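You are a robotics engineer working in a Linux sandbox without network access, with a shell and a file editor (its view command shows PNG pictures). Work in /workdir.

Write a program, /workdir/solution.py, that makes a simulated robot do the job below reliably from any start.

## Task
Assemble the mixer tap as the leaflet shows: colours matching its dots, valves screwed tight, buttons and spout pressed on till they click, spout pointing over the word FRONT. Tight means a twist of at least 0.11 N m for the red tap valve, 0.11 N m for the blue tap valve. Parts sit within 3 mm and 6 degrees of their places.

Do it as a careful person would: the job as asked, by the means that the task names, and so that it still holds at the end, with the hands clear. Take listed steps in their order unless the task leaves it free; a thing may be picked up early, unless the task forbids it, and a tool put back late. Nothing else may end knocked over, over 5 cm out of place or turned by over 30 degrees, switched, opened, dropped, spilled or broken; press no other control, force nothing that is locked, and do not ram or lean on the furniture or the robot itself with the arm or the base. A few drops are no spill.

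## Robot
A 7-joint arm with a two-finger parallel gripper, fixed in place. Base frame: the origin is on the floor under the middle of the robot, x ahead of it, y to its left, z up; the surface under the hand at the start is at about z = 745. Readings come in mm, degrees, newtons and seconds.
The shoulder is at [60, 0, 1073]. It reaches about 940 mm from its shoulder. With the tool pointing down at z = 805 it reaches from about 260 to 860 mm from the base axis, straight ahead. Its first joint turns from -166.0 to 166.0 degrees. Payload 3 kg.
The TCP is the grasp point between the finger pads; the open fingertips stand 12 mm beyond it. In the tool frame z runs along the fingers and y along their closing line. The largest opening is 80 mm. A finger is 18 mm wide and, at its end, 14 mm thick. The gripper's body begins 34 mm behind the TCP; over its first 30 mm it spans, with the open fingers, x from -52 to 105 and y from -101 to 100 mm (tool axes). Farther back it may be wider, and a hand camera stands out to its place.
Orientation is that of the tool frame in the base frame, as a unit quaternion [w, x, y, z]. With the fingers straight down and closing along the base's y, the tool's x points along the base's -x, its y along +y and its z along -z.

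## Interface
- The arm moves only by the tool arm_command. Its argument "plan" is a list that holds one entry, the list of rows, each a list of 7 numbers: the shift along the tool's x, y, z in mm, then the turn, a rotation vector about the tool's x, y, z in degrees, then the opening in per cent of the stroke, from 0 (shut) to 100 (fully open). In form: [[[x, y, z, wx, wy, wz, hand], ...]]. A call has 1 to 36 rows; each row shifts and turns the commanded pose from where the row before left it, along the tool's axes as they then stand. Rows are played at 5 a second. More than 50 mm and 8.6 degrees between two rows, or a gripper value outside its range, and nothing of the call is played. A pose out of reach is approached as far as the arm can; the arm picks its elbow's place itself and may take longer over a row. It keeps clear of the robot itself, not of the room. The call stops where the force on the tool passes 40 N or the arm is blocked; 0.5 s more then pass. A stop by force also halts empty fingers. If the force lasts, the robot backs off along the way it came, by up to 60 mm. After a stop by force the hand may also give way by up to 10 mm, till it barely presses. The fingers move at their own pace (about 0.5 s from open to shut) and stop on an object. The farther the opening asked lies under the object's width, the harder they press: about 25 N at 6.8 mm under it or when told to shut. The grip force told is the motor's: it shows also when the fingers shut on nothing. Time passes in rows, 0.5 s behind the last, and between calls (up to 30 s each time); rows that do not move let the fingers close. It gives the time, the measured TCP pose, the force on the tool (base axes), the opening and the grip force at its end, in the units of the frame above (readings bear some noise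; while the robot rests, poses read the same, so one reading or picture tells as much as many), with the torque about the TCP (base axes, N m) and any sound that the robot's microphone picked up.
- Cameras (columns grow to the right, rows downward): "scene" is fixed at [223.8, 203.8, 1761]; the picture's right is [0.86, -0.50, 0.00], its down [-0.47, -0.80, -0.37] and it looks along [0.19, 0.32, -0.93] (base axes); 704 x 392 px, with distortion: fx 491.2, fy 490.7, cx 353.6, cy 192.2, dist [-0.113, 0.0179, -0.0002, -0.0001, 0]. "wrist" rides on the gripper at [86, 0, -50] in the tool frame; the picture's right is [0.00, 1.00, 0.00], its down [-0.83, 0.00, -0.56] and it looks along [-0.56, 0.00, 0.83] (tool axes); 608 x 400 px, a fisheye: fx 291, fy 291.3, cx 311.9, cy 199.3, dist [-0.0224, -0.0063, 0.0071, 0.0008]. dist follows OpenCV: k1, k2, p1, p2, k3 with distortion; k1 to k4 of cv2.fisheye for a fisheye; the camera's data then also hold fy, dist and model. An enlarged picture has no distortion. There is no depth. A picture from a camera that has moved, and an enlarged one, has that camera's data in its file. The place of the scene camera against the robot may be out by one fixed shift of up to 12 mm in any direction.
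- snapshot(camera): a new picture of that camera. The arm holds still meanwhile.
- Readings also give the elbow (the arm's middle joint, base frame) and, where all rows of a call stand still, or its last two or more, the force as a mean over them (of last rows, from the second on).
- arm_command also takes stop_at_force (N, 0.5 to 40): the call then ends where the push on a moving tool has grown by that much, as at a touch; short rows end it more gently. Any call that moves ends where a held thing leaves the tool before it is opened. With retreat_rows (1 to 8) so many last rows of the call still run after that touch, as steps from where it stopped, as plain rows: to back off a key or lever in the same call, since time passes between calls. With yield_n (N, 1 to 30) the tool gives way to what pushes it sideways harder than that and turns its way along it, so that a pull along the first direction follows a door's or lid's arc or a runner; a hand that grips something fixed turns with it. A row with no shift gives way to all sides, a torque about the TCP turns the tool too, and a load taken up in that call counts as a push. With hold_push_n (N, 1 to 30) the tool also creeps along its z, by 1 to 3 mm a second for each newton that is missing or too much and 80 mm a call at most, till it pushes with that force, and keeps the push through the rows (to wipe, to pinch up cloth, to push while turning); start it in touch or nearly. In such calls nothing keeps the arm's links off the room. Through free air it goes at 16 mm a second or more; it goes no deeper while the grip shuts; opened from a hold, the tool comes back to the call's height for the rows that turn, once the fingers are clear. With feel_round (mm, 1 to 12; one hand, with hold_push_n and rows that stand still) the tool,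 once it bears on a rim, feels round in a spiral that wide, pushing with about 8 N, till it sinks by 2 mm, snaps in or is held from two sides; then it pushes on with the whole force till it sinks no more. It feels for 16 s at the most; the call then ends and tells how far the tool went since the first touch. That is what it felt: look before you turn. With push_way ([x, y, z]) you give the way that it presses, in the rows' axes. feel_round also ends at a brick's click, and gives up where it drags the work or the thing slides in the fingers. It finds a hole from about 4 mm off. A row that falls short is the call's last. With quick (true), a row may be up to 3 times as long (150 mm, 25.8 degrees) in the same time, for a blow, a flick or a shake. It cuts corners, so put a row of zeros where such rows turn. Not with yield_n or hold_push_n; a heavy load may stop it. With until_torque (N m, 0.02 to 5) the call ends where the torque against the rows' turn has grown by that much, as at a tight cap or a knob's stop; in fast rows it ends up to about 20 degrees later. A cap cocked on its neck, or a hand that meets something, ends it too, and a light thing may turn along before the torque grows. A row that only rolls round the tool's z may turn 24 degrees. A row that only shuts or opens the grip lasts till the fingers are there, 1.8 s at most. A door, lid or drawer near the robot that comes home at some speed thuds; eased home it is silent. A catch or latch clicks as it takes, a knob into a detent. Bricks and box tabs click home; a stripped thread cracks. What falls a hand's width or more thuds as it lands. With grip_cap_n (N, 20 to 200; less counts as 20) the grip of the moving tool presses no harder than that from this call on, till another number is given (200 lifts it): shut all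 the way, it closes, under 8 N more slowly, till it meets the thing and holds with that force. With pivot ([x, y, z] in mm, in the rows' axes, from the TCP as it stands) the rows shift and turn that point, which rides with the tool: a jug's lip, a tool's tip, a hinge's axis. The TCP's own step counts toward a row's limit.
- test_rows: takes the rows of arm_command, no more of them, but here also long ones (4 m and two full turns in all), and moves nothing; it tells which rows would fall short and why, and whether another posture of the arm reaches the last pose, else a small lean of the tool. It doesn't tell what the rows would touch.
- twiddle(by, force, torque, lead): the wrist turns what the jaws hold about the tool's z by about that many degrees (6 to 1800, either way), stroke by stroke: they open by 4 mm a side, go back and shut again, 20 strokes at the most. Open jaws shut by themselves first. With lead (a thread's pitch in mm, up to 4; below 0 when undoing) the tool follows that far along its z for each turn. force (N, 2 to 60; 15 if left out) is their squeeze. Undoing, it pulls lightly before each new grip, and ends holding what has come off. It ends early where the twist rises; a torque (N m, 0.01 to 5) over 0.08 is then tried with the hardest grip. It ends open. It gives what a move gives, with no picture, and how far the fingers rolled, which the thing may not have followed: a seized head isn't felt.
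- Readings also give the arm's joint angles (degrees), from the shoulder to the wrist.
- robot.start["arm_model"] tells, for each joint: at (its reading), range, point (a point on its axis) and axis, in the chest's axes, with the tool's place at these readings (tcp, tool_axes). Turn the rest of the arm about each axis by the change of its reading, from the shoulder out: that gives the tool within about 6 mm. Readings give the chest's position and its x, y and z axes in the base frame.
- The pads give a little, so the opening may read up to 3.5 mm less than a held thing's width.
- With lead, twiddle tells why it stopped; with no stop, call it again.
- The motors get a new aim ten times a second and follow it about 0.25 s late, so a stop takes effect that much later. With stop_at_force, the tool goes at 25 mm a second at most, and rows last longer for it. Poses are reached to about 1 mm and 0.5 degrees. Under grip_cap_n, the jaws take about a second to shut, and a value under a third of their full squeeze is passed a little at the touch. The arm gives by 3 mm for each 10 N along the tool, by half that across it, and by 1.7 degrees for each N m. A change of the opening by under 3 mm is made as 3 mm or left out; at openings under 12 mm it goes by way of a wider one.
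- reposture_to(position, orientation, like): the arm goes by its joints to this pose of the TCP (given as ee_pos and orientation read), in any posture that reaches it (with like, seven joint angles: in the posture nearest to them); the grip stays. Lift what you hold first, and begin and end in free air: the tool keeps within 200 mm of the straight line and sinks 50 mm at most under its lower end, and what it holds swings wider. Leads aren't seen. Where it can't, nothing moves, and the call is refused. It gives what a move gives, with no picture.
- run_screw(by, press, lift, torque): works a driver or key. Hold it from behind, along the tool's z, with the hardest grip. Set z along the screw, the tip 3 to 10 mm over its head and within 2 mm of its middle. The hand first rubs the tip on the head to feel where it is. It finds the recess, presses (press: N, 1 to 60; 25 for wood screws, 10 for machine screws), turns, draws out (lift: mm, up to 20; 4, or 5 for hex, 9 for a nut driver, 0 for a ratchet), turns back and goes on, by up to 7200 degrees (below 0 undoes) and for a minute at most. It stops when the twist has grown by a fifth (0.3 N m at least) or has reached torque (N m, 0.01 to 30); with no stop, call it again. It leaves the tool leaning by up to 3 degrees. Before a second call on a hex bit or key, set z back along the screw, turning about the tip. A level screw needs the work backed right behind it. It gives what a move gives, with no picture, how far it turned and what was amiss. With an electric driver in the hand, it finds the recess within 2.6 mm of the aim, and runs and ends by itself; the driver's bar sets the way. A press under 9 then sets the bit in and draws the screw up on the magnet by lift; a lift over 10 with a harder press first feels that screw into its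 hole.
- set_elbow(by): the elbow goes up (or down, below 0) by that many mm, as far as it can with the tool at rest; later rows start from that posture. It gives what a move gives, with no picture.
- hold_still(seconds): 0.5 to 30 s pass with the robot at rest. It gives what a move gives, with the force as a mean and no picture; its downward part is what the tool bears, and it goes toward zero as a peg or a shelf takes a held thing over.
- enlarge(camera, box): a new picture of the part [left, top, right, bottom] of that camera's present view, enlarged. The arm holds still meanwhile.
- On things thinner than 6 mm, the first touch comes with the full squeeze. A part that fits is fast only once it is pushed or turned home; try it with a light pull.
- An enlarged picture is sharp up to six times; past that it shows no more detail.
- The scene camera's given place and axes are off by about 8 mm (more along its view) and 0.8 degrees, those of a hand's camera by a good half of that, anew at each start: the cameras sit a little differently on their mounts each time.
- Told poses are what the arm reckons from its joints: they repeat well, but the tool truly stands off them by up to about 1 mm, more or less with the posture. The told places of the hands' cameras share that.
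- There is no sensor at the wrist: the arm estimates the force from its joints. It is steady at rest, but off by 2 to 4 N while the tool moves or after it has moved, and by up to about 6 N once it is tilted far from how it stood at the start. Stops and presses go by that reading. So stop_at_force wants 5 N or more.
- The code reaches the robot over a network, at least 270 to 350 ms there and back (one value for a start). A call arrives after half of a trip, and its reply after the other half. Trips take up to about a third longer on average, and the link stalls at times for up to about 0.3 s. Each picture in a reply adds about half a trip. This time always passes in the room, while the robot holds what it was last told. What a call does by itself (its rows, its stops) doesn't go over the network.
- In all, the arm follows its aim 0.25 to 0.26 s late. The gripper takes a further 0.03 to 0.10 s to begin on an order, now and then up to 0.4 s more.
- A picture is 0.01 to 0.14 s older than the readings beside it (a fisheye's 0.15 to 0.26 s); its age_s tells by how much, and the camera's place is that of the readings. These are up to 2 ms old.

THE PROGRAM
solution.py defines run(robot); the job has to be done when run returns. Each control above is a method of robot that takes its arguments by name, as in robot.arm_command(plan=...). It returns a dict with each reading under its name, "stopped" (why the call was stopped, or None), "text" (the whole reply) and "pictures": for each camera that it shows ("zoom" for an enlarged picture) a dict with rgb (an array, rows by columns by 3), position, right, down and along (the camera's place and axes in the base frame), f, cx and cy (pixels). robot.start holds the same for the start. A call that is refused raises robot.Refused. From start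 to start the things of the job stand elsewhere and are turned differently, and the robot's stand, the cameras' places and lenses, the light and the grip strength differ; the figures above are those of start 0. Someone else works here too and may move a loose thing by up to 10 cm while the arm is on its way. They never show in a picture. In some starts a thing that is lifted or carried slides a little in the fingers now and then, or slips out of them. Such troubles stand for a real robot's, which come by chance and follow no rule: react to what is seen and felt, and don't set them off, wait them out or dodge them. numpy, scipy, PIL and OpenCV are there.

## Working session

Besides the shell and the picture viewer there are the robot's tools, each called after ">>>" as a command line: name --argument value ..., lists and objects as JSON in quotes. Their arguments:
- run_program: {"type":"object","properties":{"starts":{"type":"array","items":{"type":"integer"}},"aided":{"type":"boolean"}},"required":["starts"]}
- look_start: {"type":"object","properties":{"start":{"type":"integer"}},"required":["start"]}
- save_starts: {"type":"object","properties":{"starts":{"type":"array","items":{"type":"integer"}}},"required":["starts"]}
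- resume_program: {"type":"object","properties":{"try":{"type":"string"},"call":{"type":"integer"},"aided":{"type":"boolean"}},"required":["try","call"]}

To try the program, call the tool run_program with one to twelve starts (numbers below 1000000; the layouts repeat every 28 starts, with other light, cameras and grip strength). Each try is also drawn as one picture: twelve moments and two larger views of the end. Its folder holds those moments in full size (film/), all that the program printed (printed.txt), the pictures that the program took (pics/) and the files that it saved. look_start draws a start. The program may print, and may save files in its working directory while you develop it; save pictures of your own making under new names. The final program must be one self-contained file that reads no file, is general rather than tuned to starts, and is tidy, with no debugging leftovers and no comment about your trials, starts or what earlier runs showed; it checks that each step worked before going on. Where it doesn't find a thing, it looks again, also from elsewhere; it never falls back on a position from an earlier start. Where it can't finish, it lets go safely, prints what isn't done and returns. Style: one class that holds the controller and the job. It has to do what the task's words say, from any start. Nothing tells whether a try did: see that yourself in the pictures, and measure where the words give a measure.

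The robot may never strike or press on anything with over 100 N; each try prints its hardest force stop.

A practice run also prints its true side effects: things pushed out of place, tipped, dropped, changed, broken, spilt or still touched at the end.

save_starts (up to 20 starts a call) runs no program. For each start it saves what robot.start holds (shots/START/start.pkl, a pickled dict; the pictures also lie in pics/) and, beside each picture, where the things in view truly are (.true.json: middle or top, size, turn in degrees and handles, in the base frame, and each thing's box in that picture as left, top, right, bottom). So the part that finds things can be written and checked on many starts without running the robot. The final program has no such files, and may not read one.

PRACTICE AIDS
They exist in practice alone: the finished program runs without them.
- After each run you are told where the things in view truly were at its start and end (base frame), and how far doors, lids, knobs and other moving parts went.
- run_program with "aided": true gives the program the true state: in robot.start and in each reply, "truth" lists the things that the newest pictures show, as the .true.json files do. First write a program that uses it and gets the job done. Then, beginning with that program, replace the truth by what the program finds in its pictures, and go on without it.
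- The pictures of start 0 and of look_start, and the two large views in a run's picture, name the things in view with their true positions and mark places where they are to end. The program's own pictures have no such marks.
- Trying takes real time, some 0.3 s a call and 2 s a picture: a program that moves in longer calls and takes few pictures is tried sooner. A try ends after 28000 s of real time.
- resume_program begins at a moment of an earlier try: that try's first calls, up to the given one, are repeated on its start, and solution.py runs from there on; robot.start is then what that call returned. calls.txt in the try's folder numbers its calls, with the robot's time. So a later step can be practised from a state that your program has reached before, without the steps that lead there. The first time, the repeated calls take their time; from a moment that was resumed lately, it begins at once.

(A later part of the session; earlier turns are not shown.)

```bash
cd /workdir; ls; wc -l src/*.py; cat mk.sh; cat src/a_geo.py src/b_models.py
```

```text
dev
mk.sh
mont.py
pics
runs
shots
show.sh
solution.py
src
start0
  171 src/a_geo.py
  157 src/b_models.py
  222 src/c_vision.py
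  138 src/d_motion.py
  591 src/e_job.py
   26 src/fitm.py
   24 src/t.py
   14 src/t1.py
   23 src/t2.py
   19 src/t3.py
   16 src/t4.py
   17 src/t5.py
    9 src/t6.py
   27 src/y_debug.py
   20 src/z_dbg.py
   17 src/z_exp.py
    3 src/z_run.py
   45 src/z_stat.py
 1539 total
#!/bin/bash
cd /workdir/src; cat a_geo.py b_models.py c_vision.py d_motion.py e_job.py y_debug.py ${1:-z_run}.py > /workdir/solution.py; python3 -m pyflakes /workdir/solution.py 2>/dev/null; python3 -c "import ast;ast.parse(open('/workdir/solution.py').read())"
"""Assembles the mixer tap: valves, shrouds, cross handles, buttons, spout.

Things are found by fitting the outlines of small 3-D models to pictures of the
wrist camera. Lengths are in mm, angles in degrees, poses are 4 x 4 matrices.
"""
from types import SimpleNamespace as Record

import cv2
import numpy as np
from scipy import ndimage
from scipy.optimize import least_squares
from scipy.spatial import cKDTree
from scipy.spatial.transform import Rotation

X, Y, UP = np.eye(3)
inverse = np.linalg.inv


def length(v):
    return np.linalg.norm(v, axis=-1)


def unit(v):
    return v / np.maximum(length(v), 1e-9)[..., None]


def turn(vector):
    return Rotation.from_rotvec(vector, degrees=True).as_matrix()


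def turn_of(matrix):
    return Rotation.from_matrix(matrix[:3, :3]).as_rotvec(degrees=True)


def swing(a, b):
    """The shortest turn that takes direction a to direction b, as a vector."""
    return unit(np.cross(a, b)) * angle(a, b)


def angle(a, b):
    return np.degrees(np.arccos(np.clip(a @ b, -1, 1)))


def heading(v):
    return np.degrees(np.arctan2(v[1], v[0]))


def wrap(degrees, period=360):
    return (degrees + period / 2) % period - period / 2


def frame(at=(0, 0, 0), axes=np.eye(3)):
    pose = np.eye(4)
    pose[:3, :3], pose[:3, 3] = axes, at
    return pose


def put(pose, points):
    return np.asarray(points, float) @ pose[:3, :3].T + pose[:3, 3]


def shifted(pose, change):
    """The pose after a shift and a turn about its own origin, both in base axes."""
    return frame(pose[:3, 3] + change[:3], turn(change[3:]) @ pose[:3, :3])


def raised(pose, height):
    return frame(pose[:3, 3] + height * UP, pose[:3, :3])


def ways_of(*sizes, axes=np.eye(3), pivot=(0, 0, 0)):
    """Ways of changing a pose: shifts along the axes and turns about them, of these sizes.
    The turns go round the pivot, which is counted from the pose's origin."""
    both = np.kron(np.eye(2), axes[:3, :3])
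    ways = np.array([both[:, k] * size for k, size in enumerate(sizes) if size])
    ways[:, :3] += np.cross(pivot, np.radians(ways[:, 3:]))
    return ways


def pointing(yaw, lean=0.0):
    """Tool axes: fingers down, camera side toward yaw, fingers leaning to that side."""
    return turn(yaw * UP) @ np.diag([1.0, -1, -1]) @ turn(lean * Y)


def lathe(profile, at=(0, 0, 0), axis=UP):
    """A turned solid. Profile rows: radius, height, and 1 where a rim shows."""
    radius, height, rim = np.array(profile, float).T
    return Record(radius=radius, height=height, rim=rim, at=np.array(at, float), axis=unit(axis))


def pipe(path, radius):
    path = np.array(path, float)
    return [lathe([(radius, 0, 0), (radius, length(b - a), 0)], a, b - a)
            for a, b in zip(path, path[1:])]


def ring(radius, at, axis=UP, count=48):
    """Corners of a closed polygon round an axis."""
    arc = np.linspace(0, 2 * np.pi, count + 1)[:, None]
    side = unit(np.cross(Y, axis) if abs(axis[1]) < 0.9 else X)
    return at + radius * (np.cos(arc) * side + np.sin(arc) * np.cross(axis, side))


def lid(low, high):
    """A grid of points on the top of a box."""
    xs, ys = (np.linspace(a, b, int((b - a) / 8) + 2) for a, b in zip(low[:2], high[:2]))
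    return np.array([(x, y, high[2]) for x in xs for y in ys])


def model(solids=(), lines=(), boxes=(), paint=(), step=1.0):
    """Samples the fixed edges, the curved skin and the hull of a thing."""
    lines, edges, skin = list(lines), [], []
    for s in solids:
        lines += [ring(r, s.at + h * s.axis, s.axis)
                  for r, h, rim in zip(s.radius, s.height, s.rim) if rim]
        for r, h, dr, dh in zip(s.radius, s.height, np.diff(s.radius), np.diff(s.height)):
            count = max(1, round(np.hypot(dr, dh) / step))
            skin += [[*(s.at + (h + k * dh) * s.axis), *s.axis, r + k * dr, dr / dh]
                     for k in (np.arange(count) + 0.5) / count if dh > 0.05]
    for line in map(np.array, lines):
        run = np.r_[0, np.cumsum(length(np.diff(line, axis=0)))]
        for d in np.arange(step / 2, run[-1], step):
            k = np.searchsorted(run, d) - 1
            along = unit(line[k + 1] - line[k])
            edges.append([*(line[k] + (d - run[k]) * along), *along])
    edges, skin = np.reshape(edges, (-1, 6)), np.reshape(skin, (-1, 8))
    hull = np.concatenate([edges[::4, :3], *(ring(s[6], s[:3], s[3:6], 12) for s in skin[::4]),
                           *(lid(*box) for box in boxes)])
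    return Record(solids=solids, boxes=np.reshape(boxes, (-1, 2, 3)), paint=dict(paint), edges=edges, skin=skin,
                  hull=hull, middle=(hull.min(0) + hull.max(0)) / 2, size=np.ptp(hull, axis=0).max())


def joined(thing, other, pose):
    """One model of two things; the pose is that of the other in the first."""
    def moved(rows):
        return np.c_[put(pose, rows[:, :3]), rows[:, 3:6] @ pose[:3, :3].T, rows[:, 6:]]

    solids = [Record(**{**vars(s), "at": put(pose, s.at), "axis": pose[:3, :3] @ s.axis}) for s in other.solids]
    return Record(**{**vars(thing), "solids": thing.solids + solids, "edges": np.r_[thing.edges, moved(other.edges)],
                     "skin": np.r_[thing.skin, moved(other.skin)], "hull": np.r_[thing.hull, put(pose, other.hull)]})


def inside(thing, points):
    within = np.zeros(points.shape[:-1], bool)
    for s in thing.solids:
        height = (points - s.at) @ s.axis
        radius = length(points - s.at - height[..., None] * s.axis)
        within |= radius < np.interp(height, s.height, s.radius, 0, 0) - 0.25
    for low, high in thing.boxes:
        within |= ((points > low) & (points < high)).all(-1)
    return within


def hidden(thing, points, eye):
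    """Tells for each point whether the thing stands between it and the eye."""
    return inside(thing, points[:, None] + unit(eye - points)[:, None] * np.geomspace(0.7, 160, 48)[:, None]).any(1)


def outline(thing, eye):
    """Points and tangents of the thing's edges and of its silhouettes as seen from the eye."""
    middle, axis, radius, slope = np.split(thing.skin, [3, 6, 7], axis=1)
    above = ((eye - middle) * axis).sum(1, keepdims=True)
    aside = eye - middle - above * axis
    cosine = (radius + slope * above) / np.maximum(length(aside)[:, None], 1e-6)
    rows = [thing.edges]
    for sine in np.sqrt(np.maximum(1 - cosine ** 2, 0)) * np.array([1, -1])[:, None, None]:
        out = cosine * unit(aside) + sine * np.cross(axis, unit(aside))
        point = middle + radius * out
        rows.append(np.c_[point, unit(np.cross(out - slope * axis, eye - point))][sine[:, 0] != 0])
    return np.concatenate(rows)


def valve_model(colour):
    corners = ring(10.9, 0 * UP, count=6)
    return model(
        [lathe([(7.3, -18, 1), (7.3, -10, 0), (8.3, -10, 0), (9.3, -9, 1), (9.3, 0, 0),
                (12, 0, 1), (12, 2, 1), (9.4, 2, 0), (9.4, 16, 0), (9, 16, 0), (9, 21.5, 0),
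                (8, 22.5, 1), (4, 22.5, 0), (4, 51, 1), (3.2, 52, 1)])],
        [corners + 16 * UP] + [[c + 2 * UP, c + 16 * UP] for c in corners[:6]],
        paint={colour: ring(9.05, 18.5 * UP)})


def button_model(colour):
    return model([lathe([(10.5, 0, 1), (10.5, 11, 1), (7, 13.2, 0), (0.1, 14, 0)])],
                 paint={colour: np.r_[ring(10.55, 5 * UP), ring(9.5, 11.8 * UP)]})


def shroud_model():
    return model([lathe([(18.4, 0, 1), (18.4, 2, 0), (16.5, 10, 0), (16.5, 24.5, 0), (14, 27, 1)])],
                 [ring(4.75, 27.05 * UP)])


def handle_model():
    arm = [(4, 12, 0), (4, 19.5, 0), (5.8, 22.5, 0), (5.8, 26, 0), (3.3, 29, 1)]
    return model([lathe([(11.1, 0, 0), (12.5, 1.4, 0), (12.5, 14.6, 0), (11.1, 16, 1)])]
                 + [lathe(arm, 8 * UP, way) for way in (X, Y, -X, -Y)],
                 [ring(5.4, 16.05 * UP)])


def spout_model():
    """Origin under the collar; the outlet lies toward -x."""
    arc = np.linspace(0, np.pi / 2, 6)
    path = ([(0, 0, 16)] + [(34 * np.cos(a) - 34, 0, 66.2 + 34 * np.sin(a)) for a in arc]
            + [(-115.2 - 20 * np.sin(a), 0, 80.2 + 20 * np.cos(a)) for a in arc] + [(-135.2, 0, 62)])
    return model(pipe(path, 11) + [
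        lathe([(9.5, -18, 1), (9.5, 0, 0), (15.9, 0, 1), (15.9, 10.8, 1), (11, 16, 1)]),
        lathe([(12, 47, 1), (12, 62, 1)], (-135.2, 0, 0))], step=2)


def column_model(outer, face, bore, at=0 * UP):
    """A socket column, from its top face down."""
    return ([lathe([(outer, -25, 0), (outer, face - outer, 1), (face, 0, 1)], at)],
            [ring(bore, at + 0.05 * UP)])


def body_model():
    """Origin on the table; FRONT lies toward -x, the red side toward +y."""
    solids, lines, paint = [], [], {}
    for colour, y in (("red", 90), ("blue", -90)):
        column, bore = column_model(20.9, 18.9, 10.7, np.array([0, y, 62]))
        dot = np.array([-41, y, 12.3])
        solids += column
        lines += bore + [ring(9, dot)]
        paint[colour] = ring(5, dot)
    column, bore = column_model(18, 16, 11, 70 * UP)
    boxes = [((-55, -140, 0), (55, 140, 12)), ((-21, -111, 12), (21, 111, 37)), ((-12, -70, 37), (12, 70, 54))]
    return model(solids + column, lines + bore, boxes, paint, step=1.5)


def finger_model(opening):
    """The fingers in the tool frame, with the borders of their dark pads."""
    lines, boxes = [], []
    for side in (1, -1):
        def at(x, y, z):
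            return np.array([x, side * (opening / 2 + y), z])
        lines += [[at(8.6, 0.8, -5.8), at(8.6, 7.5, -5.8)], [at(-8.6, 0.8, -5.8), at(-8.6, 7, -5.8)],
                  [at(8.6, 9.4, -5), at(8.6, 9.6, 8)]]
        boxes += [np.sort([at(-8.4, 0, -5.6), at(8.4, 15, 12)], axis=0),
                  np.sort([at(-10, 12, -36), at(10, 40, -8)], axis=0)]
    return model(lines=lines, boxes=boxes, step=0.4)


def hand_boxes(opening):
    """Boxes in the tool frame that hold the hand, its camera and the wrist, with a margin."""
    boxes = [((-24, -105, -112), (24, 105, -32)), ((-56, -20, -91), (-24, 20, -46)),
             ((70, -16, -90), (108, 16, -34)), ((24, -16, -90), (70, 16, -55)),
             ((-47, -47, -150), (47, 47, -105)), ((-95, -95, -260), (95, 95, -150))]
    for width, inner, outer, back, front in ((9.2, -1, 16, -6, 12.7), (11, 2, 26, -20, -6), (13, 8, 40, -32, -20)):
        boxes += [((-width, side * (opening / 2 + inner), back), (width, side * (opening / 2 + outer), front))
                  for side in (1, -1)]
    return np.sort(np.array(boxes, float), axis=1)


def corners(boxes):
    return np.array([box[pick, range(3)] for box in boxes for pick in np.ndindex(2, 2, 2)])


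def stance(thing, tilt):
    """The pose in which the thing rests on the origin when it is tilted that far about its x axis."""
    axes = turn(tilt * X)
    return frame(-np.r_[(axes @ thing.middle)[:2], (thing.hull @ axes[2]).min()], axes)


# The wrist camera's told pose in the tool frame; its axes are right, down, along.
MOUNT = frame((86.2, 0, -50.5), turn(-34.2 * Y) @ turn(90 * UP))
EDGE_WAYS = 12
SHOULDER = np.array([60, 0, 1073])
TABLE = 745
BOARD = 26
BODY = body_model()
# Toward this side of straight ahead the hand leans when it turns a fallen part upright.
SLANT = -50

# seat: height on the body; rest: height on the holder; grip: the TCP's place in an upright part and
# width: the opening there; waist: where a fallen part is gripped; rims and halt: how far above its seat
# it has a rim to pass and stops sliding on; period: symmetry of turning; tilts: how it may lie.
KINDS = {
    "valve": dict(holder=0, seat=62, rest=0, grip=(0, 0, 20.5), width=18.4, waist=15, rims=(18,), halt=5.5,
                  period=60, tilts=(99,)),
    "shroud": dict(holder=0, seat=62, rest=0, grip=(0, 0, 23), width=33, waist=18, rims=(52, 27), halt=0,
                   period=0, tilts=(0, 94, 180)),
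    "handle": dict(holder=1, seat=89, rest=2, grip=(0, 0, 13), width=57.3, waist=8, rims=(25,), halt=0,
                   period=90, tilts=(0,)),
    "button": dict(holder=0, seat=106, rest=0, grip=(0, 0, 13.5), width=20.2, waist=7, rims=(10,), halt=6,
                   period=0, tilts=(0, 90, 180)),
    "spout": dict(holder=1, seat=70, rest=0, grip=(-54, 0, 103), width=21.4, waist=52, rims=(18,), halt=1,
                  period=360, tilts=(92, -92)),
}


def parts():
    """The parts in the leaflet's order."""
    shroud, handle = shroud_model(), handle_model()
    sides = (("red", 1), ("blue", -1))
    listed = ([(f"{colour} valve", side, valve_model(colour)) for colour, side in sides]
              + [(f"{colour} side's shroud", side, shroud) for colour, side in sides]
              + [(f"{colour} side's handle", side, handle) for colour, side in sides]
              + [(f"{colour} button", side, button_model(colour)) for colour, side in sides]
              + [("spout", 0, spout_model())])
    return [Record(name=name, kind=name.split()[-1], side=side, model=thing, pose=None, stray=False,
                   lead=None, on_tap=None, misses=[], fixed=False, fast=False, done=False,
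                   **KINDS[name.split()[-1]]) for name, side, thing in listed]


class Trouble(Exception):
    """A step did not work out."""


class MixerTapJob:
    def __init__(self, robot):
        self.robot = robot
        self.chance = np.random.default_rng(1)
        self.camera_fix = np.zeros(6)
        self.white = np.ones(3, np.float32)
        self.reading = robot.start
        self.lens = self.develop(robot.start["pictures"]["wrist"])
        self.tool = self.measured()
        self.jaws = 80.0
        self.snapped = False
        self.tap = BODY
        self.body = None
        self.ahead = 0.0
        self.outlook = 0.0
        self.records = []
        self.boards = []
        self.pulled = 0.0
        self.held = None
        self.parts = parts()
```

```bash
cd /workdir; cat src/c_vision.py
```

```text
    # ---------------------------------------------------------------- seeing

    def develop(self, picture):
        """Turns a picture into maps of edge strength, one for each edge direction."""
        rgb = np.asarray(picture["rgb"], np.uint8)
        axes = np.array([picture[k] for k in ("right", "down", "along")]).T
        told = frame(picture["position"], Rotation.from_matrix(axes).as_matrix())
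        tone = np.log(rgb.astype(np.float32) + 24)

        def slopes(blur):
            soft = cv2.GaussianBlur(tone, (0, 0), blur)
            gx, gy = cv2.Sobel(soft, -1, 1, 0) / 8, cv2.Sobel(soft, -1, 0, 1) / 8
            return (gx * gx).sum(2), (gx * gy).sum(2), (gy * gy).sum(2)

        def across(square, way):
            c, s = np.float32(np.cos(way)), np.float32(np.sin(way))
            return np.sqrt(np.maximum(square[0] * c * c + 2 * square[1] * c * s + square[2] * s * s, 0))

        fine, broad = slopes(1.1), slopes(3.5)
        floor = 0.006 + 2 * np.median(np.sqrt(fine[0] + fine[2]))
        edges = []
        for way in np.arange(EDGE_WAYS) * np.pi / EDGE_WAYS:
            sharp = np.maximum(across(fine, way) - 0.7 * across(fine, way + np.pi / 2) - across(broad, way), 0)
            edges.append(np.uint8(255 * sharp / (sharp + floor) + 0.5))
        return Record(rgb=rgb, told=told, hand=told @ inverse(MOUNT), f=picture["f"], dist=picture.get("dist"),
                      centre=np.array([picture["cx"], picture["cy"]]), extent=np.array(rgb.shape[1::-1]),
                      edges=np.array(edges), spread=0, widened=None,
                      fingers=finger_model(self.reading["opening"]))

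    def camera(self, shot, fix=None):
        fix = self.camera_fix if fix is None else fix
        return shot.told @ frame(fix[:3], turn(fix[3:]))

    def eye(self, shot):
        return self.camera(shot)[:3, 3]

    @staticmethod
    def fisheye(shot, off_axis):
        return off_axis * np.polyval([*shot.dist[::-1], 1], off_axis ** 2)

    def project(self, shot, points, fix=None):
        v = put(inverse(self.camera(shot, fix)), points)
        if shot.dist is None:
            return shot.centre + shot.f * v[..., :2] / np.maximum(v[..., 2:], 1)
        off_axis = np.arctan2(length(v[..., :2]), v[..., 2])[..., None]
        return shot.centre + shot.f * unit(v[..., :2]) * self.fisheye(shot, off_axis)

    def ground(self, shot, pixels, height):
        """The points at that height which the pixels show."""
        offset = (pixels - shot.centre) / shot.f
        if shot.dist is not None:
            table = np.linspace(0, 1.4, 200)
            offset = unit(offset) * np.tan(np.interp(length(offset), self.fisheye(shot, table), table))[:, None]
        rays = np.c_[offset, np.ones(len(offset))] @ self.camera(shot)[:3, :3].T
        return self.eye(shot) + rays * (height - self.eye(shot)[2]) / np.minimum(rays[:, 2:], -0.05)

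    def in_view(self, shot, points):
        pixel = self.project(shot, points)
        return ((pixel > 3) & (pixel < shot.extent - 4)).all(-1)

    def tint(self, shot, colour):
        """How far each pixel has the colour, from 0 to 1."""
        r, g, b = cv2.split(cv2.GaussianBlur(shot.rgb, (0, 0), 0.8) / self.white + 6)
        if colour == "wood":
            return np.clip(np.minimum(r / b - 1.25, g / b - 1.1) / 0.1, 0, 1)
        return np.clip((r / np.maximum(g, b) - 1.45) / 0.4 if colour == "red" else (b / r - 1.15) / 0.25, 0, 1)

    def patches(self, shot, colour, height, least, most):
        """Rectangles round the patches of a colour, taken to lie at that height, with sides in range."""
        mask = np.uint8(self.tint(shot, colour) > 0.5)
        if colour == "wood":
            mask = cv2.morphologyEx(mask, cv2.MORPH_OPEN, np.ones((5, 5), np.uint8))
        found = []
        for border in cv2.findContours(mask, cv2.RETR_EXTERNAL, cv2.CHAIN_APPROX_NONE)[0]:
            middle, sides, yaw = cv2.minAreaRect(np.float32(self.ground(shot, border[:, 0], height)[:, :2]))
            if least < min(sides) and max(sides) < most:
                half = np.r_[sides, 0] / 2
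                found.append(Record(at=np.r_[middle, height],
                                    hull=put(frame([*middle, height], turn(yaw * UP)), lid(-half, half))))
        return found

    def changes(self, before, now):
        """Spots of the table that differ between two pictures from the same place, as (strength, spot) pairs."""
        grid = put(self.body, np.mgrid[-330:270:2, -600:560:2, 8:9][..., 0].transpose(1, 2, 0))
        old, new = (cv2.remap(cv2.GaussianBlur(np.log(shot.rgb + np.float32(24)), (0, 0), 0.7),
                              np.float32(self.project(shot, grid)), None, cv2.INTER_LINEAR) for shot in (before, now))
        new -= cv2.GaussianBlur(new - old, (0, 0), 20)
        gap = np.maximum(new - cv2.dilate(old, None), cv2.erode(old, None) - new).max(2)
        heat = cv2.GaussianBlur(np.maximum(gap - 0.04, 0) * self.in_view(now, grid), (0, 0), 4)
        peaks = (heat == cv2.dilate(heat, np.ones((25, 25)))) & (heat > 0.015)
        return list(zip(heat[peaks], grid[peaks]))

    def contour(self, shot, thing, pose, cover=()):
        """The thing's outline as the picture should show it at that pose."""
        eye = self.eye(shot)
        rows = outline(thing, put(inverse(pose), eye))
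        framed = self.in_view(shot, put(pose, rows[:, :3]))
        rows = rows[framed][~hidden(thing, rows[framed, :3], put(inverse(pose), eye))]
        local, points = rows[:, :3], put(pose, rows[:, :3])
        pixel = self.project(shot, points)
        along = unit(self.project(shot, put(pose, local + 0.2 * rows[:, 3:])) - pixel)
        seen = np.ones(len(rows), bool)
        for other, place in (*cover, (shot.fingers, shot.hand)):
            if other is not thing:
                seen &= ~hidden(other, put(inverse(place), points), put(inverse(place), eye))
        normal = along[:, ::-1] * [1, -1]
        way = np.round(np.arctan2(normal[:, 1], normal[:, 0]) / np.pi * EDGE_WAYS).astype(int)
        scale = length(self.project(shot, points + self.camera(shot)[:3, 0]) - pixel)
        return Record(local=local[seen], points=points[seen], pixel=pixel[seen], normal=normal[seen],
                      way=way[seen] % EDGE_WAYS, scale=scale[seen],
                      share=framed.mean() * seen.sum() / max(len(seen), 1))

    def rate(self, shot, thing, pose, changes, slack, cover=(), most=260, share=0.0):
        """Rates changes of the pose, from 0 to 1, by the edges that lie within slack of the outline."""
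        line = self.contour(shot, thing, pose, cover)
        if len(line.way) < 12 or line.share < share:
            return np.zeros(len(changes))
        spread = max(1, int(2 ** np.round(np.log2(slack * np.median(line.scale)))))
        if spread != shot.spread:
            disc = cv2.getStructuringElement(cv2.MORPH_ELLIPSE, (2 * (spread // 2) + 1,) * 2)
            shot.widened = np.array([cv2.GaussianBlur(cv2.dilate(e, disc), (0, 0), spread / 2) for e in shot.edges])
            shot.spread = spread

        def pixels(points, some):
            moved = points + some[:, None, :3]
            if some[:, 3:].any():
                moved += np.cross(np.radians(some[:, None, 3:]), points - pose[:3, 3])
            at = np.clip(self.project(shot, moved) + 0.5, 0, shot.extent - 1).astype(int)
            return at[..., 1], at[..., 0]

        picked = np.linspace(0, len(line.way) - 1, min(most, len(line.way))).astype(int)
        score = np.concatenate([shot.widened[(line.way[picked], *pixels(line.points[picked], some))].mean(1)
                                for some in np.array_split(changes, len(changes) // 500 + 1)]) / 255
        eye = put(inverse(pose), self.eye(shot))
        for colour, spots in thing.paint.items():
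            spots = put(pose, spots[~hidden(thing, spots, eye) & self.in_view(shot, put(pose, spots))][::2])
            if len(spots):
                score *= 0.4 + 0.6 * np.minimum(2 * self.tint(shot, colour)[pixels(spots, changes)].mean(1), 1)
        return score

    def search(self, shot, thing, pose, ways, cover=()):
        """The best pose within about one unit of each of the given ways of changing it."""
        reach = length(ways[:, :3]) + np.radians(length(ways[:, 3:])) * thing.size / 3
        tries = self.chance.uniform(-1, 1, (3000, len(ways)))
        tries[0] = 0
        for slack in np.geomspace(np.clip(reach.max() / 8, 0.4, 2), 0.25, 5):
            best = tries[np.argsort(-self.rate(shot, thing, pose, tries @ ways, slack, cover))[:25]]
            tries = np.repeat(best, 50, axis=0)
            tries[1:] += self.chance.normal(0, 0.7 * slack, tries[1:].shape) / np.minimum(reach, 6)
        return shifted(pose, best[0] @ ways)

    def trace(self, shot, thing, pose, window, cover=()):
        """Pairs each point of the outline with the nearest strong edge across it."""
        line = self.contour(shot, thing, pose, cover)
        steps = np.linspace(-1, 1, 31)
        span = np.maximum(window * line.scale, 1.5)
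        probe = line.pixel[:, None] + (span[:, None] * steps)[..., None] * line.normal[:, None]
        ways = np.broadcast_to(line.way[:, None], probe.shape[:2])
        strength = ndimage.map_coordinates(shot.edges, [ways, probe[..., 1], probe[..., 0]], float, order=1) / 255
        peak = steps[(strength * (1 - 0.5 * steps ** 2)).argmax(1)]
        strength *= np.abs(steps - peak[:, None]) * span[:, None] < 1.6
        weight = strength ** 4 + 1e-12
        line.pixel = (probe * weight[..., None]).sum(1) / weight.sum(1)[:, None]
        line.weight = strength.max(1)
        return line

    def misfit(self, shot, line, pose, fix=None):
        gap = self.project(shot, put(pose, line.local), fix) - line.pixel
        return (gap * line.normal).sum(1) / line.scale * line.weight

    def settle(self, shots, thing, pose, ways, cover=()):
        """Fits the pose to the edges of all the pictures; gives it with a score from 0 to 1."""
        for window in (1.0, 0.6, 0.4):
            lines = [(shot, self.trace(shot, thing, pose, window, cover)) for shot in shots]

            def misfits(amounts):
                moved = shifted(pose, amounts @ ways)
                return np.concatenate([self.misfit(*pair, moved) for pair in lines] + [0.3 * amounts])

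            fit = least_squares(misfits, np.zeros(len(ways)), loss="cauchy", f_scale=0.1, max_nfev=12)
            pose = shifted(pose, fit.x @ ways)
        return pose, np.mean([self.rate(shot, thing, pose, np.zeros((1, 6)), 0.25, cover) for shot in shots])

    def match(self, shot, thing, pose, ways, cover=()):
        return self.settle([shot], thing, self.search(shot, thing, pose, ways, cover), ways, cover)

    def leeway(self, thing, pose, shift, tilt, depth=0, shot=None):
        """Ways of moving a thing freely about its middle, and along a picture's line of sight."""
        middle = put(pose, thing.middle)
        tilt *= min(1, 80 / thing.size)
        round_part = all(abs(s.axis[2]) == 1 for s in thing.solids)
        ways = ways_of(shift, shift, shift, tilt, tilt, 0 if round_part else tilt, axes=pose,
                       pivot=middle - pose[:3, 3])
        return np.vstack([ways, np.r_[depth * unit(middle - self.eye(shot)), 0, 0, 0]]) if depth else ways

    def scan(self, shot, thing, rest, middle, span, period):
        """Finds a thing that rests in a given way round a point; gives (pose, score) pairs, the best first."""
        step = max(2.5, thing.size / 45)
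        yaws = np.arange(0, max(period, 1), min(15, np.degrees(3.5 * step / thing.size)))
        tiles = max(1, round(span / max(40, thing.size / 2.5)))
        across = np.arange(-span / tiles, span / tiles, step)
        changes = np.array([[x, y, 0, 0, 0, 0] for x in across for y in across])
        rough = []
        for i, j in np.ndindex(tiles, tiles):
            tile = middle + span * ((2 * np.array([i, j, 0]) + 1) / tiles - 1) * [1, 1, 0]
            for yaw in yaws:
                pose = frame(tile, turn(yaw * UP)) @ rest
                score = self.rate(shot, thing, pose, changes, 0.7 * step, most=70, share=0.4)
                for _ in range(2):
                    rough.append((score.max(), shifted(pose, changes[score.argmax()])))
                    score[length(changes - changes[score.argmax()]) < 20] = 0
        tried, found = [], []
        for _, pose in sorted(rough, key=lambda pair: -pair[0]):
            if len(tried) < 6 and all(length(pose[:3, 3] - p[:3, 3]) > 3 * step
                                      or length(turn_of(inverse(p) @ pose)) > 30 for p in tried):
                tried.append(pose)
                ways = ways_of(2 * step, 2 * step, 0, 0, 0, period and min(15, np.degrees(4 * step / thing.size)),
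                               pivot=pose[:3, :3] @ thing.middle)
                pose, score = self.match(shot, thing, pose, ways)
                found.append((pose, score * min(1, self.contour(shot, thing, pose).share / 0.7)))
        return sorted(found, key=lambda pair: -pair[1])
```

```bash
cd /workdir; cat src/d_motion.py src/y_debug.py src/z_dbg.py src/z_run.py
```

```text
    # ---------------------------------------------------------------- moving

    def measured(self):
        axes = Rotation.from_quat(np.roll(self.reading["orientation"], -1)).as_matrix()
        return frame(self.reading["ee_pos"], axes)

    def note(self, reply):
        """Keeps the readings of a reply, listens for a snap and notices a lost part."""
        self.reading = {**self.reading, **reply}
        self.snapped |= any(word in line for line in reply["text"].splitlines()
                            if line.startswith("heard") for word in ("snap", "click"))
        if self.held and self.reading["opening"] < 3:
            self.lose()
        return reply["stopped"]

    def lose(self):
        """Notes where to look for the part that has slipped out."""
        self.tool = self.measured()
        part, here = self.held.part, self.tool[:3, 3]
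        self.held = part.pose = None
        seat = self.seat_of(part)
        part.lead = here
        part.on_tap = raised(seat, 5) if length((seat[:3, 3] - here)[:2]) < 60 else None
        raise Trouble(f"the {part.name} slipped out of the fingers")

    def play(self, poses, **options):
        """Takes the tool through the poses; gives the reason if it was stopped."""
        for first in range(0, len(poses), 36):
            chain = [self.tool, *poses[first:first + 36]]
            steps = [inverse(a) @ b for a, b in zip(chain, chain[1:])]
            rows = [[*map(float, np.r_[s[:3, 3], turn_of(s)]), float(self.jaws / 0.8)] for s in steps]
            stopped = self.note(self.robot.arm_command(plan=[rows], **options))
            if "out of reach" in self.reading["text"]:
                stopped = stopped or "out of reach"
            self.tool = self.measured() if stopped else chain[-1]
            if stopped:
                return stopped
        return None

    @staticmethod
    def bearing(point):
        return heading(point - SHOULDER)

    def state(self, pose, roll=-45):
        """Place, tilt and yaw of a tool pose; the yaw is unwound to suit that angle of the last joint."""
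        tilt, middle = swing(-UP, pose[:3, 2]), self.bearing(pose[:3, 3]) + 180 - roll
        return np.r_[pose[:3, 3], tilt, middle + wrap(heading(turn(-tilt) @ pose[:3, 0]) - middle)]

    def move(self, *goals, pace=45.0, **options):
        """Eases from goal to goal, turning the way round that keeps the last joint within its range."""
        poses, a = [], self.state(self.tool, self.reading["joint angles"][6])
        for b in map(self.state, goals):
            if abs(wrap(b[6] - a[6])) < 10 and length(b[:2] - a[:2]) < 70:
                b[6] = a[6] + wrap(b[6] - a[6])
            rows = max(length(b[:3] - a[:3]) / pace, (length(b[3:6] - a[3:6]) + abs(b[6] - a[6])) / 8.2)
            weights = np.ones(int(rows) + 1) if rows < 1.5 else np.r_[0.3, 0.7, np.ones(int(rows) - 1), 0.7, 0.3]
            states = a + (b - a) * np.cumsum(weights / weights.sum())[:, None]
            poses += poses[-1:] + [frame(s[:3], turn(s[3:6]) @ pointing(s[6])) for s in states]
            a = b
        return self.play(poses, **options)

    def rise(self, height, **options):
        return self.move(raised(self.tool, height), **options)

    def feel_to(self, goal):
        """Goes slowly toward the goal; True if the tool met something."""
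        return bool(self.move(goal, pace=8, stop_at_force=14))

    def depth(self, pose):
        """How far the hand and what it holds reach below the TCP at that pose."""
        points = corners(hand_boxes(self.reading["opening"]))
        if self.held:
            points = np.r_[points, put(self.held.pose, self.held.part.model.hull)]
        return -(points @ pose[2, :3]).min()

    def level(self, goal):
        """The TCP's height at which it can go to the goal above all that stands on the table."""
        tallest = 140 if self.parts[-1].on_tap is None else 185
        return TABLE + tallest + 20 + max(self.depth(self.tool), self.depth(goal))

    def travel(self, goal):
        """Goes to the goal, or to a safe level over it."""
        lifted, over = (raised(pose, max(0, self.level(goal) - pose[2, 3])) for pose in (self.tool, goal))
        stopped = self.move(*([lifted, over] if lifted[2, 3] > self.tool[2, 3] + 1 else [over]))
        if stopped:
            raise Trouble(f"the arm was stopped on its way: {stopped}")

    def set_jaws(self, opening):
        self.jaws = float(np.clip(opening, 0, 80))
        self.play([self.tool])
        return self.reading["opening"]

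    def push(self):
        """The upward force on the resting tool."""
        self.note(self.robot.hold_still(seconds=0.5))
        return self.reading["force"][2]

    def reachable(self, pose):
        """Whether the wrist stays within the arm's length and the last joint within its range."""
        arm = pose[:3, 3] - 207 * pose[:3, 2] - SHOULDER
        along = arm @ pose[:3, 2]
        yaw = heading(turn(swing(pose[:3, 2], -UP)) @ pose[:3, 0])
        return (np.hypot(along, np.sqrt(arm @ arm - along ** 2) - 88) < 708
                and abs(wrap(yaw - self.bearing(pose[:3, 3]) - 45)) > 11)

    def close_up(self, point, span):
        """An enlarged picture of all that lies within span of the point."""
        self.lens.told = self.tool @ MOUNT
        half = min(self.lens.f * np.arctan2(span, length(point - self.eye(self.lens))), self.lens.extent[1] / 2)
        middle = np.clip(self.project(self.lens, point), half, self.lens.extent - half)
        self.note(self.robot.enlarge(camera="wrist", box=[int(v) for v in (*(middle - half), *(middle + half))]))
        return self.develop(self.reading["pictures"]["zoom"])

    def look_down(self, point, span, aside=0.0):
        """An enlarged picture from above the point, or from so far to its left."""
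        outward = self.bearing(point)
        eye = np.r_[point[:2], max(point[2], TABLE + 16) + 265] + aside * turn(outward * UP) @ Y
        for lean in range(28, 72, 4):
            axes = pointing(outward, lean)
            goal = frame(eye - axes @ MOUNT[:3, 3], axes)
            if self.reachable(goal):
                self.travel(goal)
                return self.close_up(point, span)
        raise Trouble("a place to look at is out of reach")

    def overview(self, bearing):
        """A wide picture of the table in that direction, taken with the arm in its plain posture."""
        goal = frame(SHOULDER + turn(bearing * UP) @ [490, 0, 15], pointing(bearing + 180))
        self.jaws = 0.0 if self.held else 80.0
        self.move(raised(self.tool, max(0, self.level(goal) - self.tool[2, 3])), goal)
        if length((self.tool - goal)[:3, 3]) > 5 or np.abs(self.reading["joint angles"][2::2]).max() > 25:
            self.note(self.robot.reposture_to(
                position=goal[:3, 3].tolist(), like=[float(bearing), 10, 0, 110, 0, 60, 0],
                orientation=np.roll(Rotation.from_matrix(goal[:3, :3]).as_quat(), 1).tolist()))
            self.tool = self.measured()
        self.note(self.robot.snapshot(camera="wrist"))
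        return self.develop(self.reading["pictures"]["wrist"])
    def log(self, *words):
        np.set_printoptions(precision=2, suppress=True, linewidth=400)
        def tidy(w):
            if isinstance(w, (float, np.floating)): return round(float(w), 2)
            if isinstance(w, np.ndarray): return np.round(w.astype(float), 2).tolist()
            if isinstance(w, (list, tuple)): return [tidy(x) for x in w]
            return w
        import resource
        if words[0] == "DONE": words += (resource.getrusage(resource.RUSAGE_SELF).ru_maxrss // 1024, "MB")
        print("%6.1f" % self.reading["t"], *[tidy(w) for w in words], file=open("log.txt", "a"))

    def show(self, shot, thing, pose):
        import pickle
        self.count = getattr(self, "count", 0) + 1
        im = shot.rgb[..., ::-1].astype(np.uint8).copy()
        for q in self.contour(shot, thing, pose).pixel:
            cv2.circle(im, tuple(int(round(16 * x)) for x in q), 12, (0, 255, 0), -1, cv2.LINE_AA, 4)
        cv2.imwrite("v%03d.jpg" % self.count, im)
        d = {k: v for k, v in vars(shot).items() if k not in ("edges", "widened", "fingers")}
        d["opening"] = float(2 * np.abs(shot.fingers.boxes[0][:, 1]).min())
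        d["rgb"] = cv2.imencode(".png", shot.rgb.astype(np.uint8))[1]
        pickle.dump(dict(shot=d, pose=pose, fix=self.camera_fix, white=self.white, body=self.body, truth=getattr(self.robot, "truth", None)), open("v%03d.pkl" % self.count, "wb"))
        truth = getattr(self.robot, "truth", None) or []
        near = [t for t in truth if "centre" in t and length(np.array(t["centre"]) - pose[:3, 3]) < 120]
        near = sorted(near, key=lambda t: length(np.array(t["centre"])[:2] - pose[:2, 3]))[:1]
        return "v%03d" % self.count + "".join(" <%s %s y%s t%s>" % (t["name"], t["centre"], t.get("yaw"), t.get("tilt")) for t in near)



class Spy:
    def __init__(self, robot):
        self.inner, self.start, self.Refused, self.truth = robot, robot.start, robot.Refused, None

    def __getattr__(self, name):
        def call(**k):
            r = getattr(self.inner, name)(**k)
            if r.get("pictures") and "truth" in r:
                self.truth = r["truth"]
            for line in r.get("text", "").splitlines():
                if line.startswith("heard") or (line.startswith("stopped") and "as much as was asked" not in line):
                    print("       !!", r.get("t"), name, line, r.get("ee_pos"), r.get("force"), r.get("opening"), file=open("log.txt", "a"))
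            return r
        return call


def run(robot):
    MixerTapJob(Spy(robot)).run()

def run(robot):
    MixerTapJob(robot).run()
```

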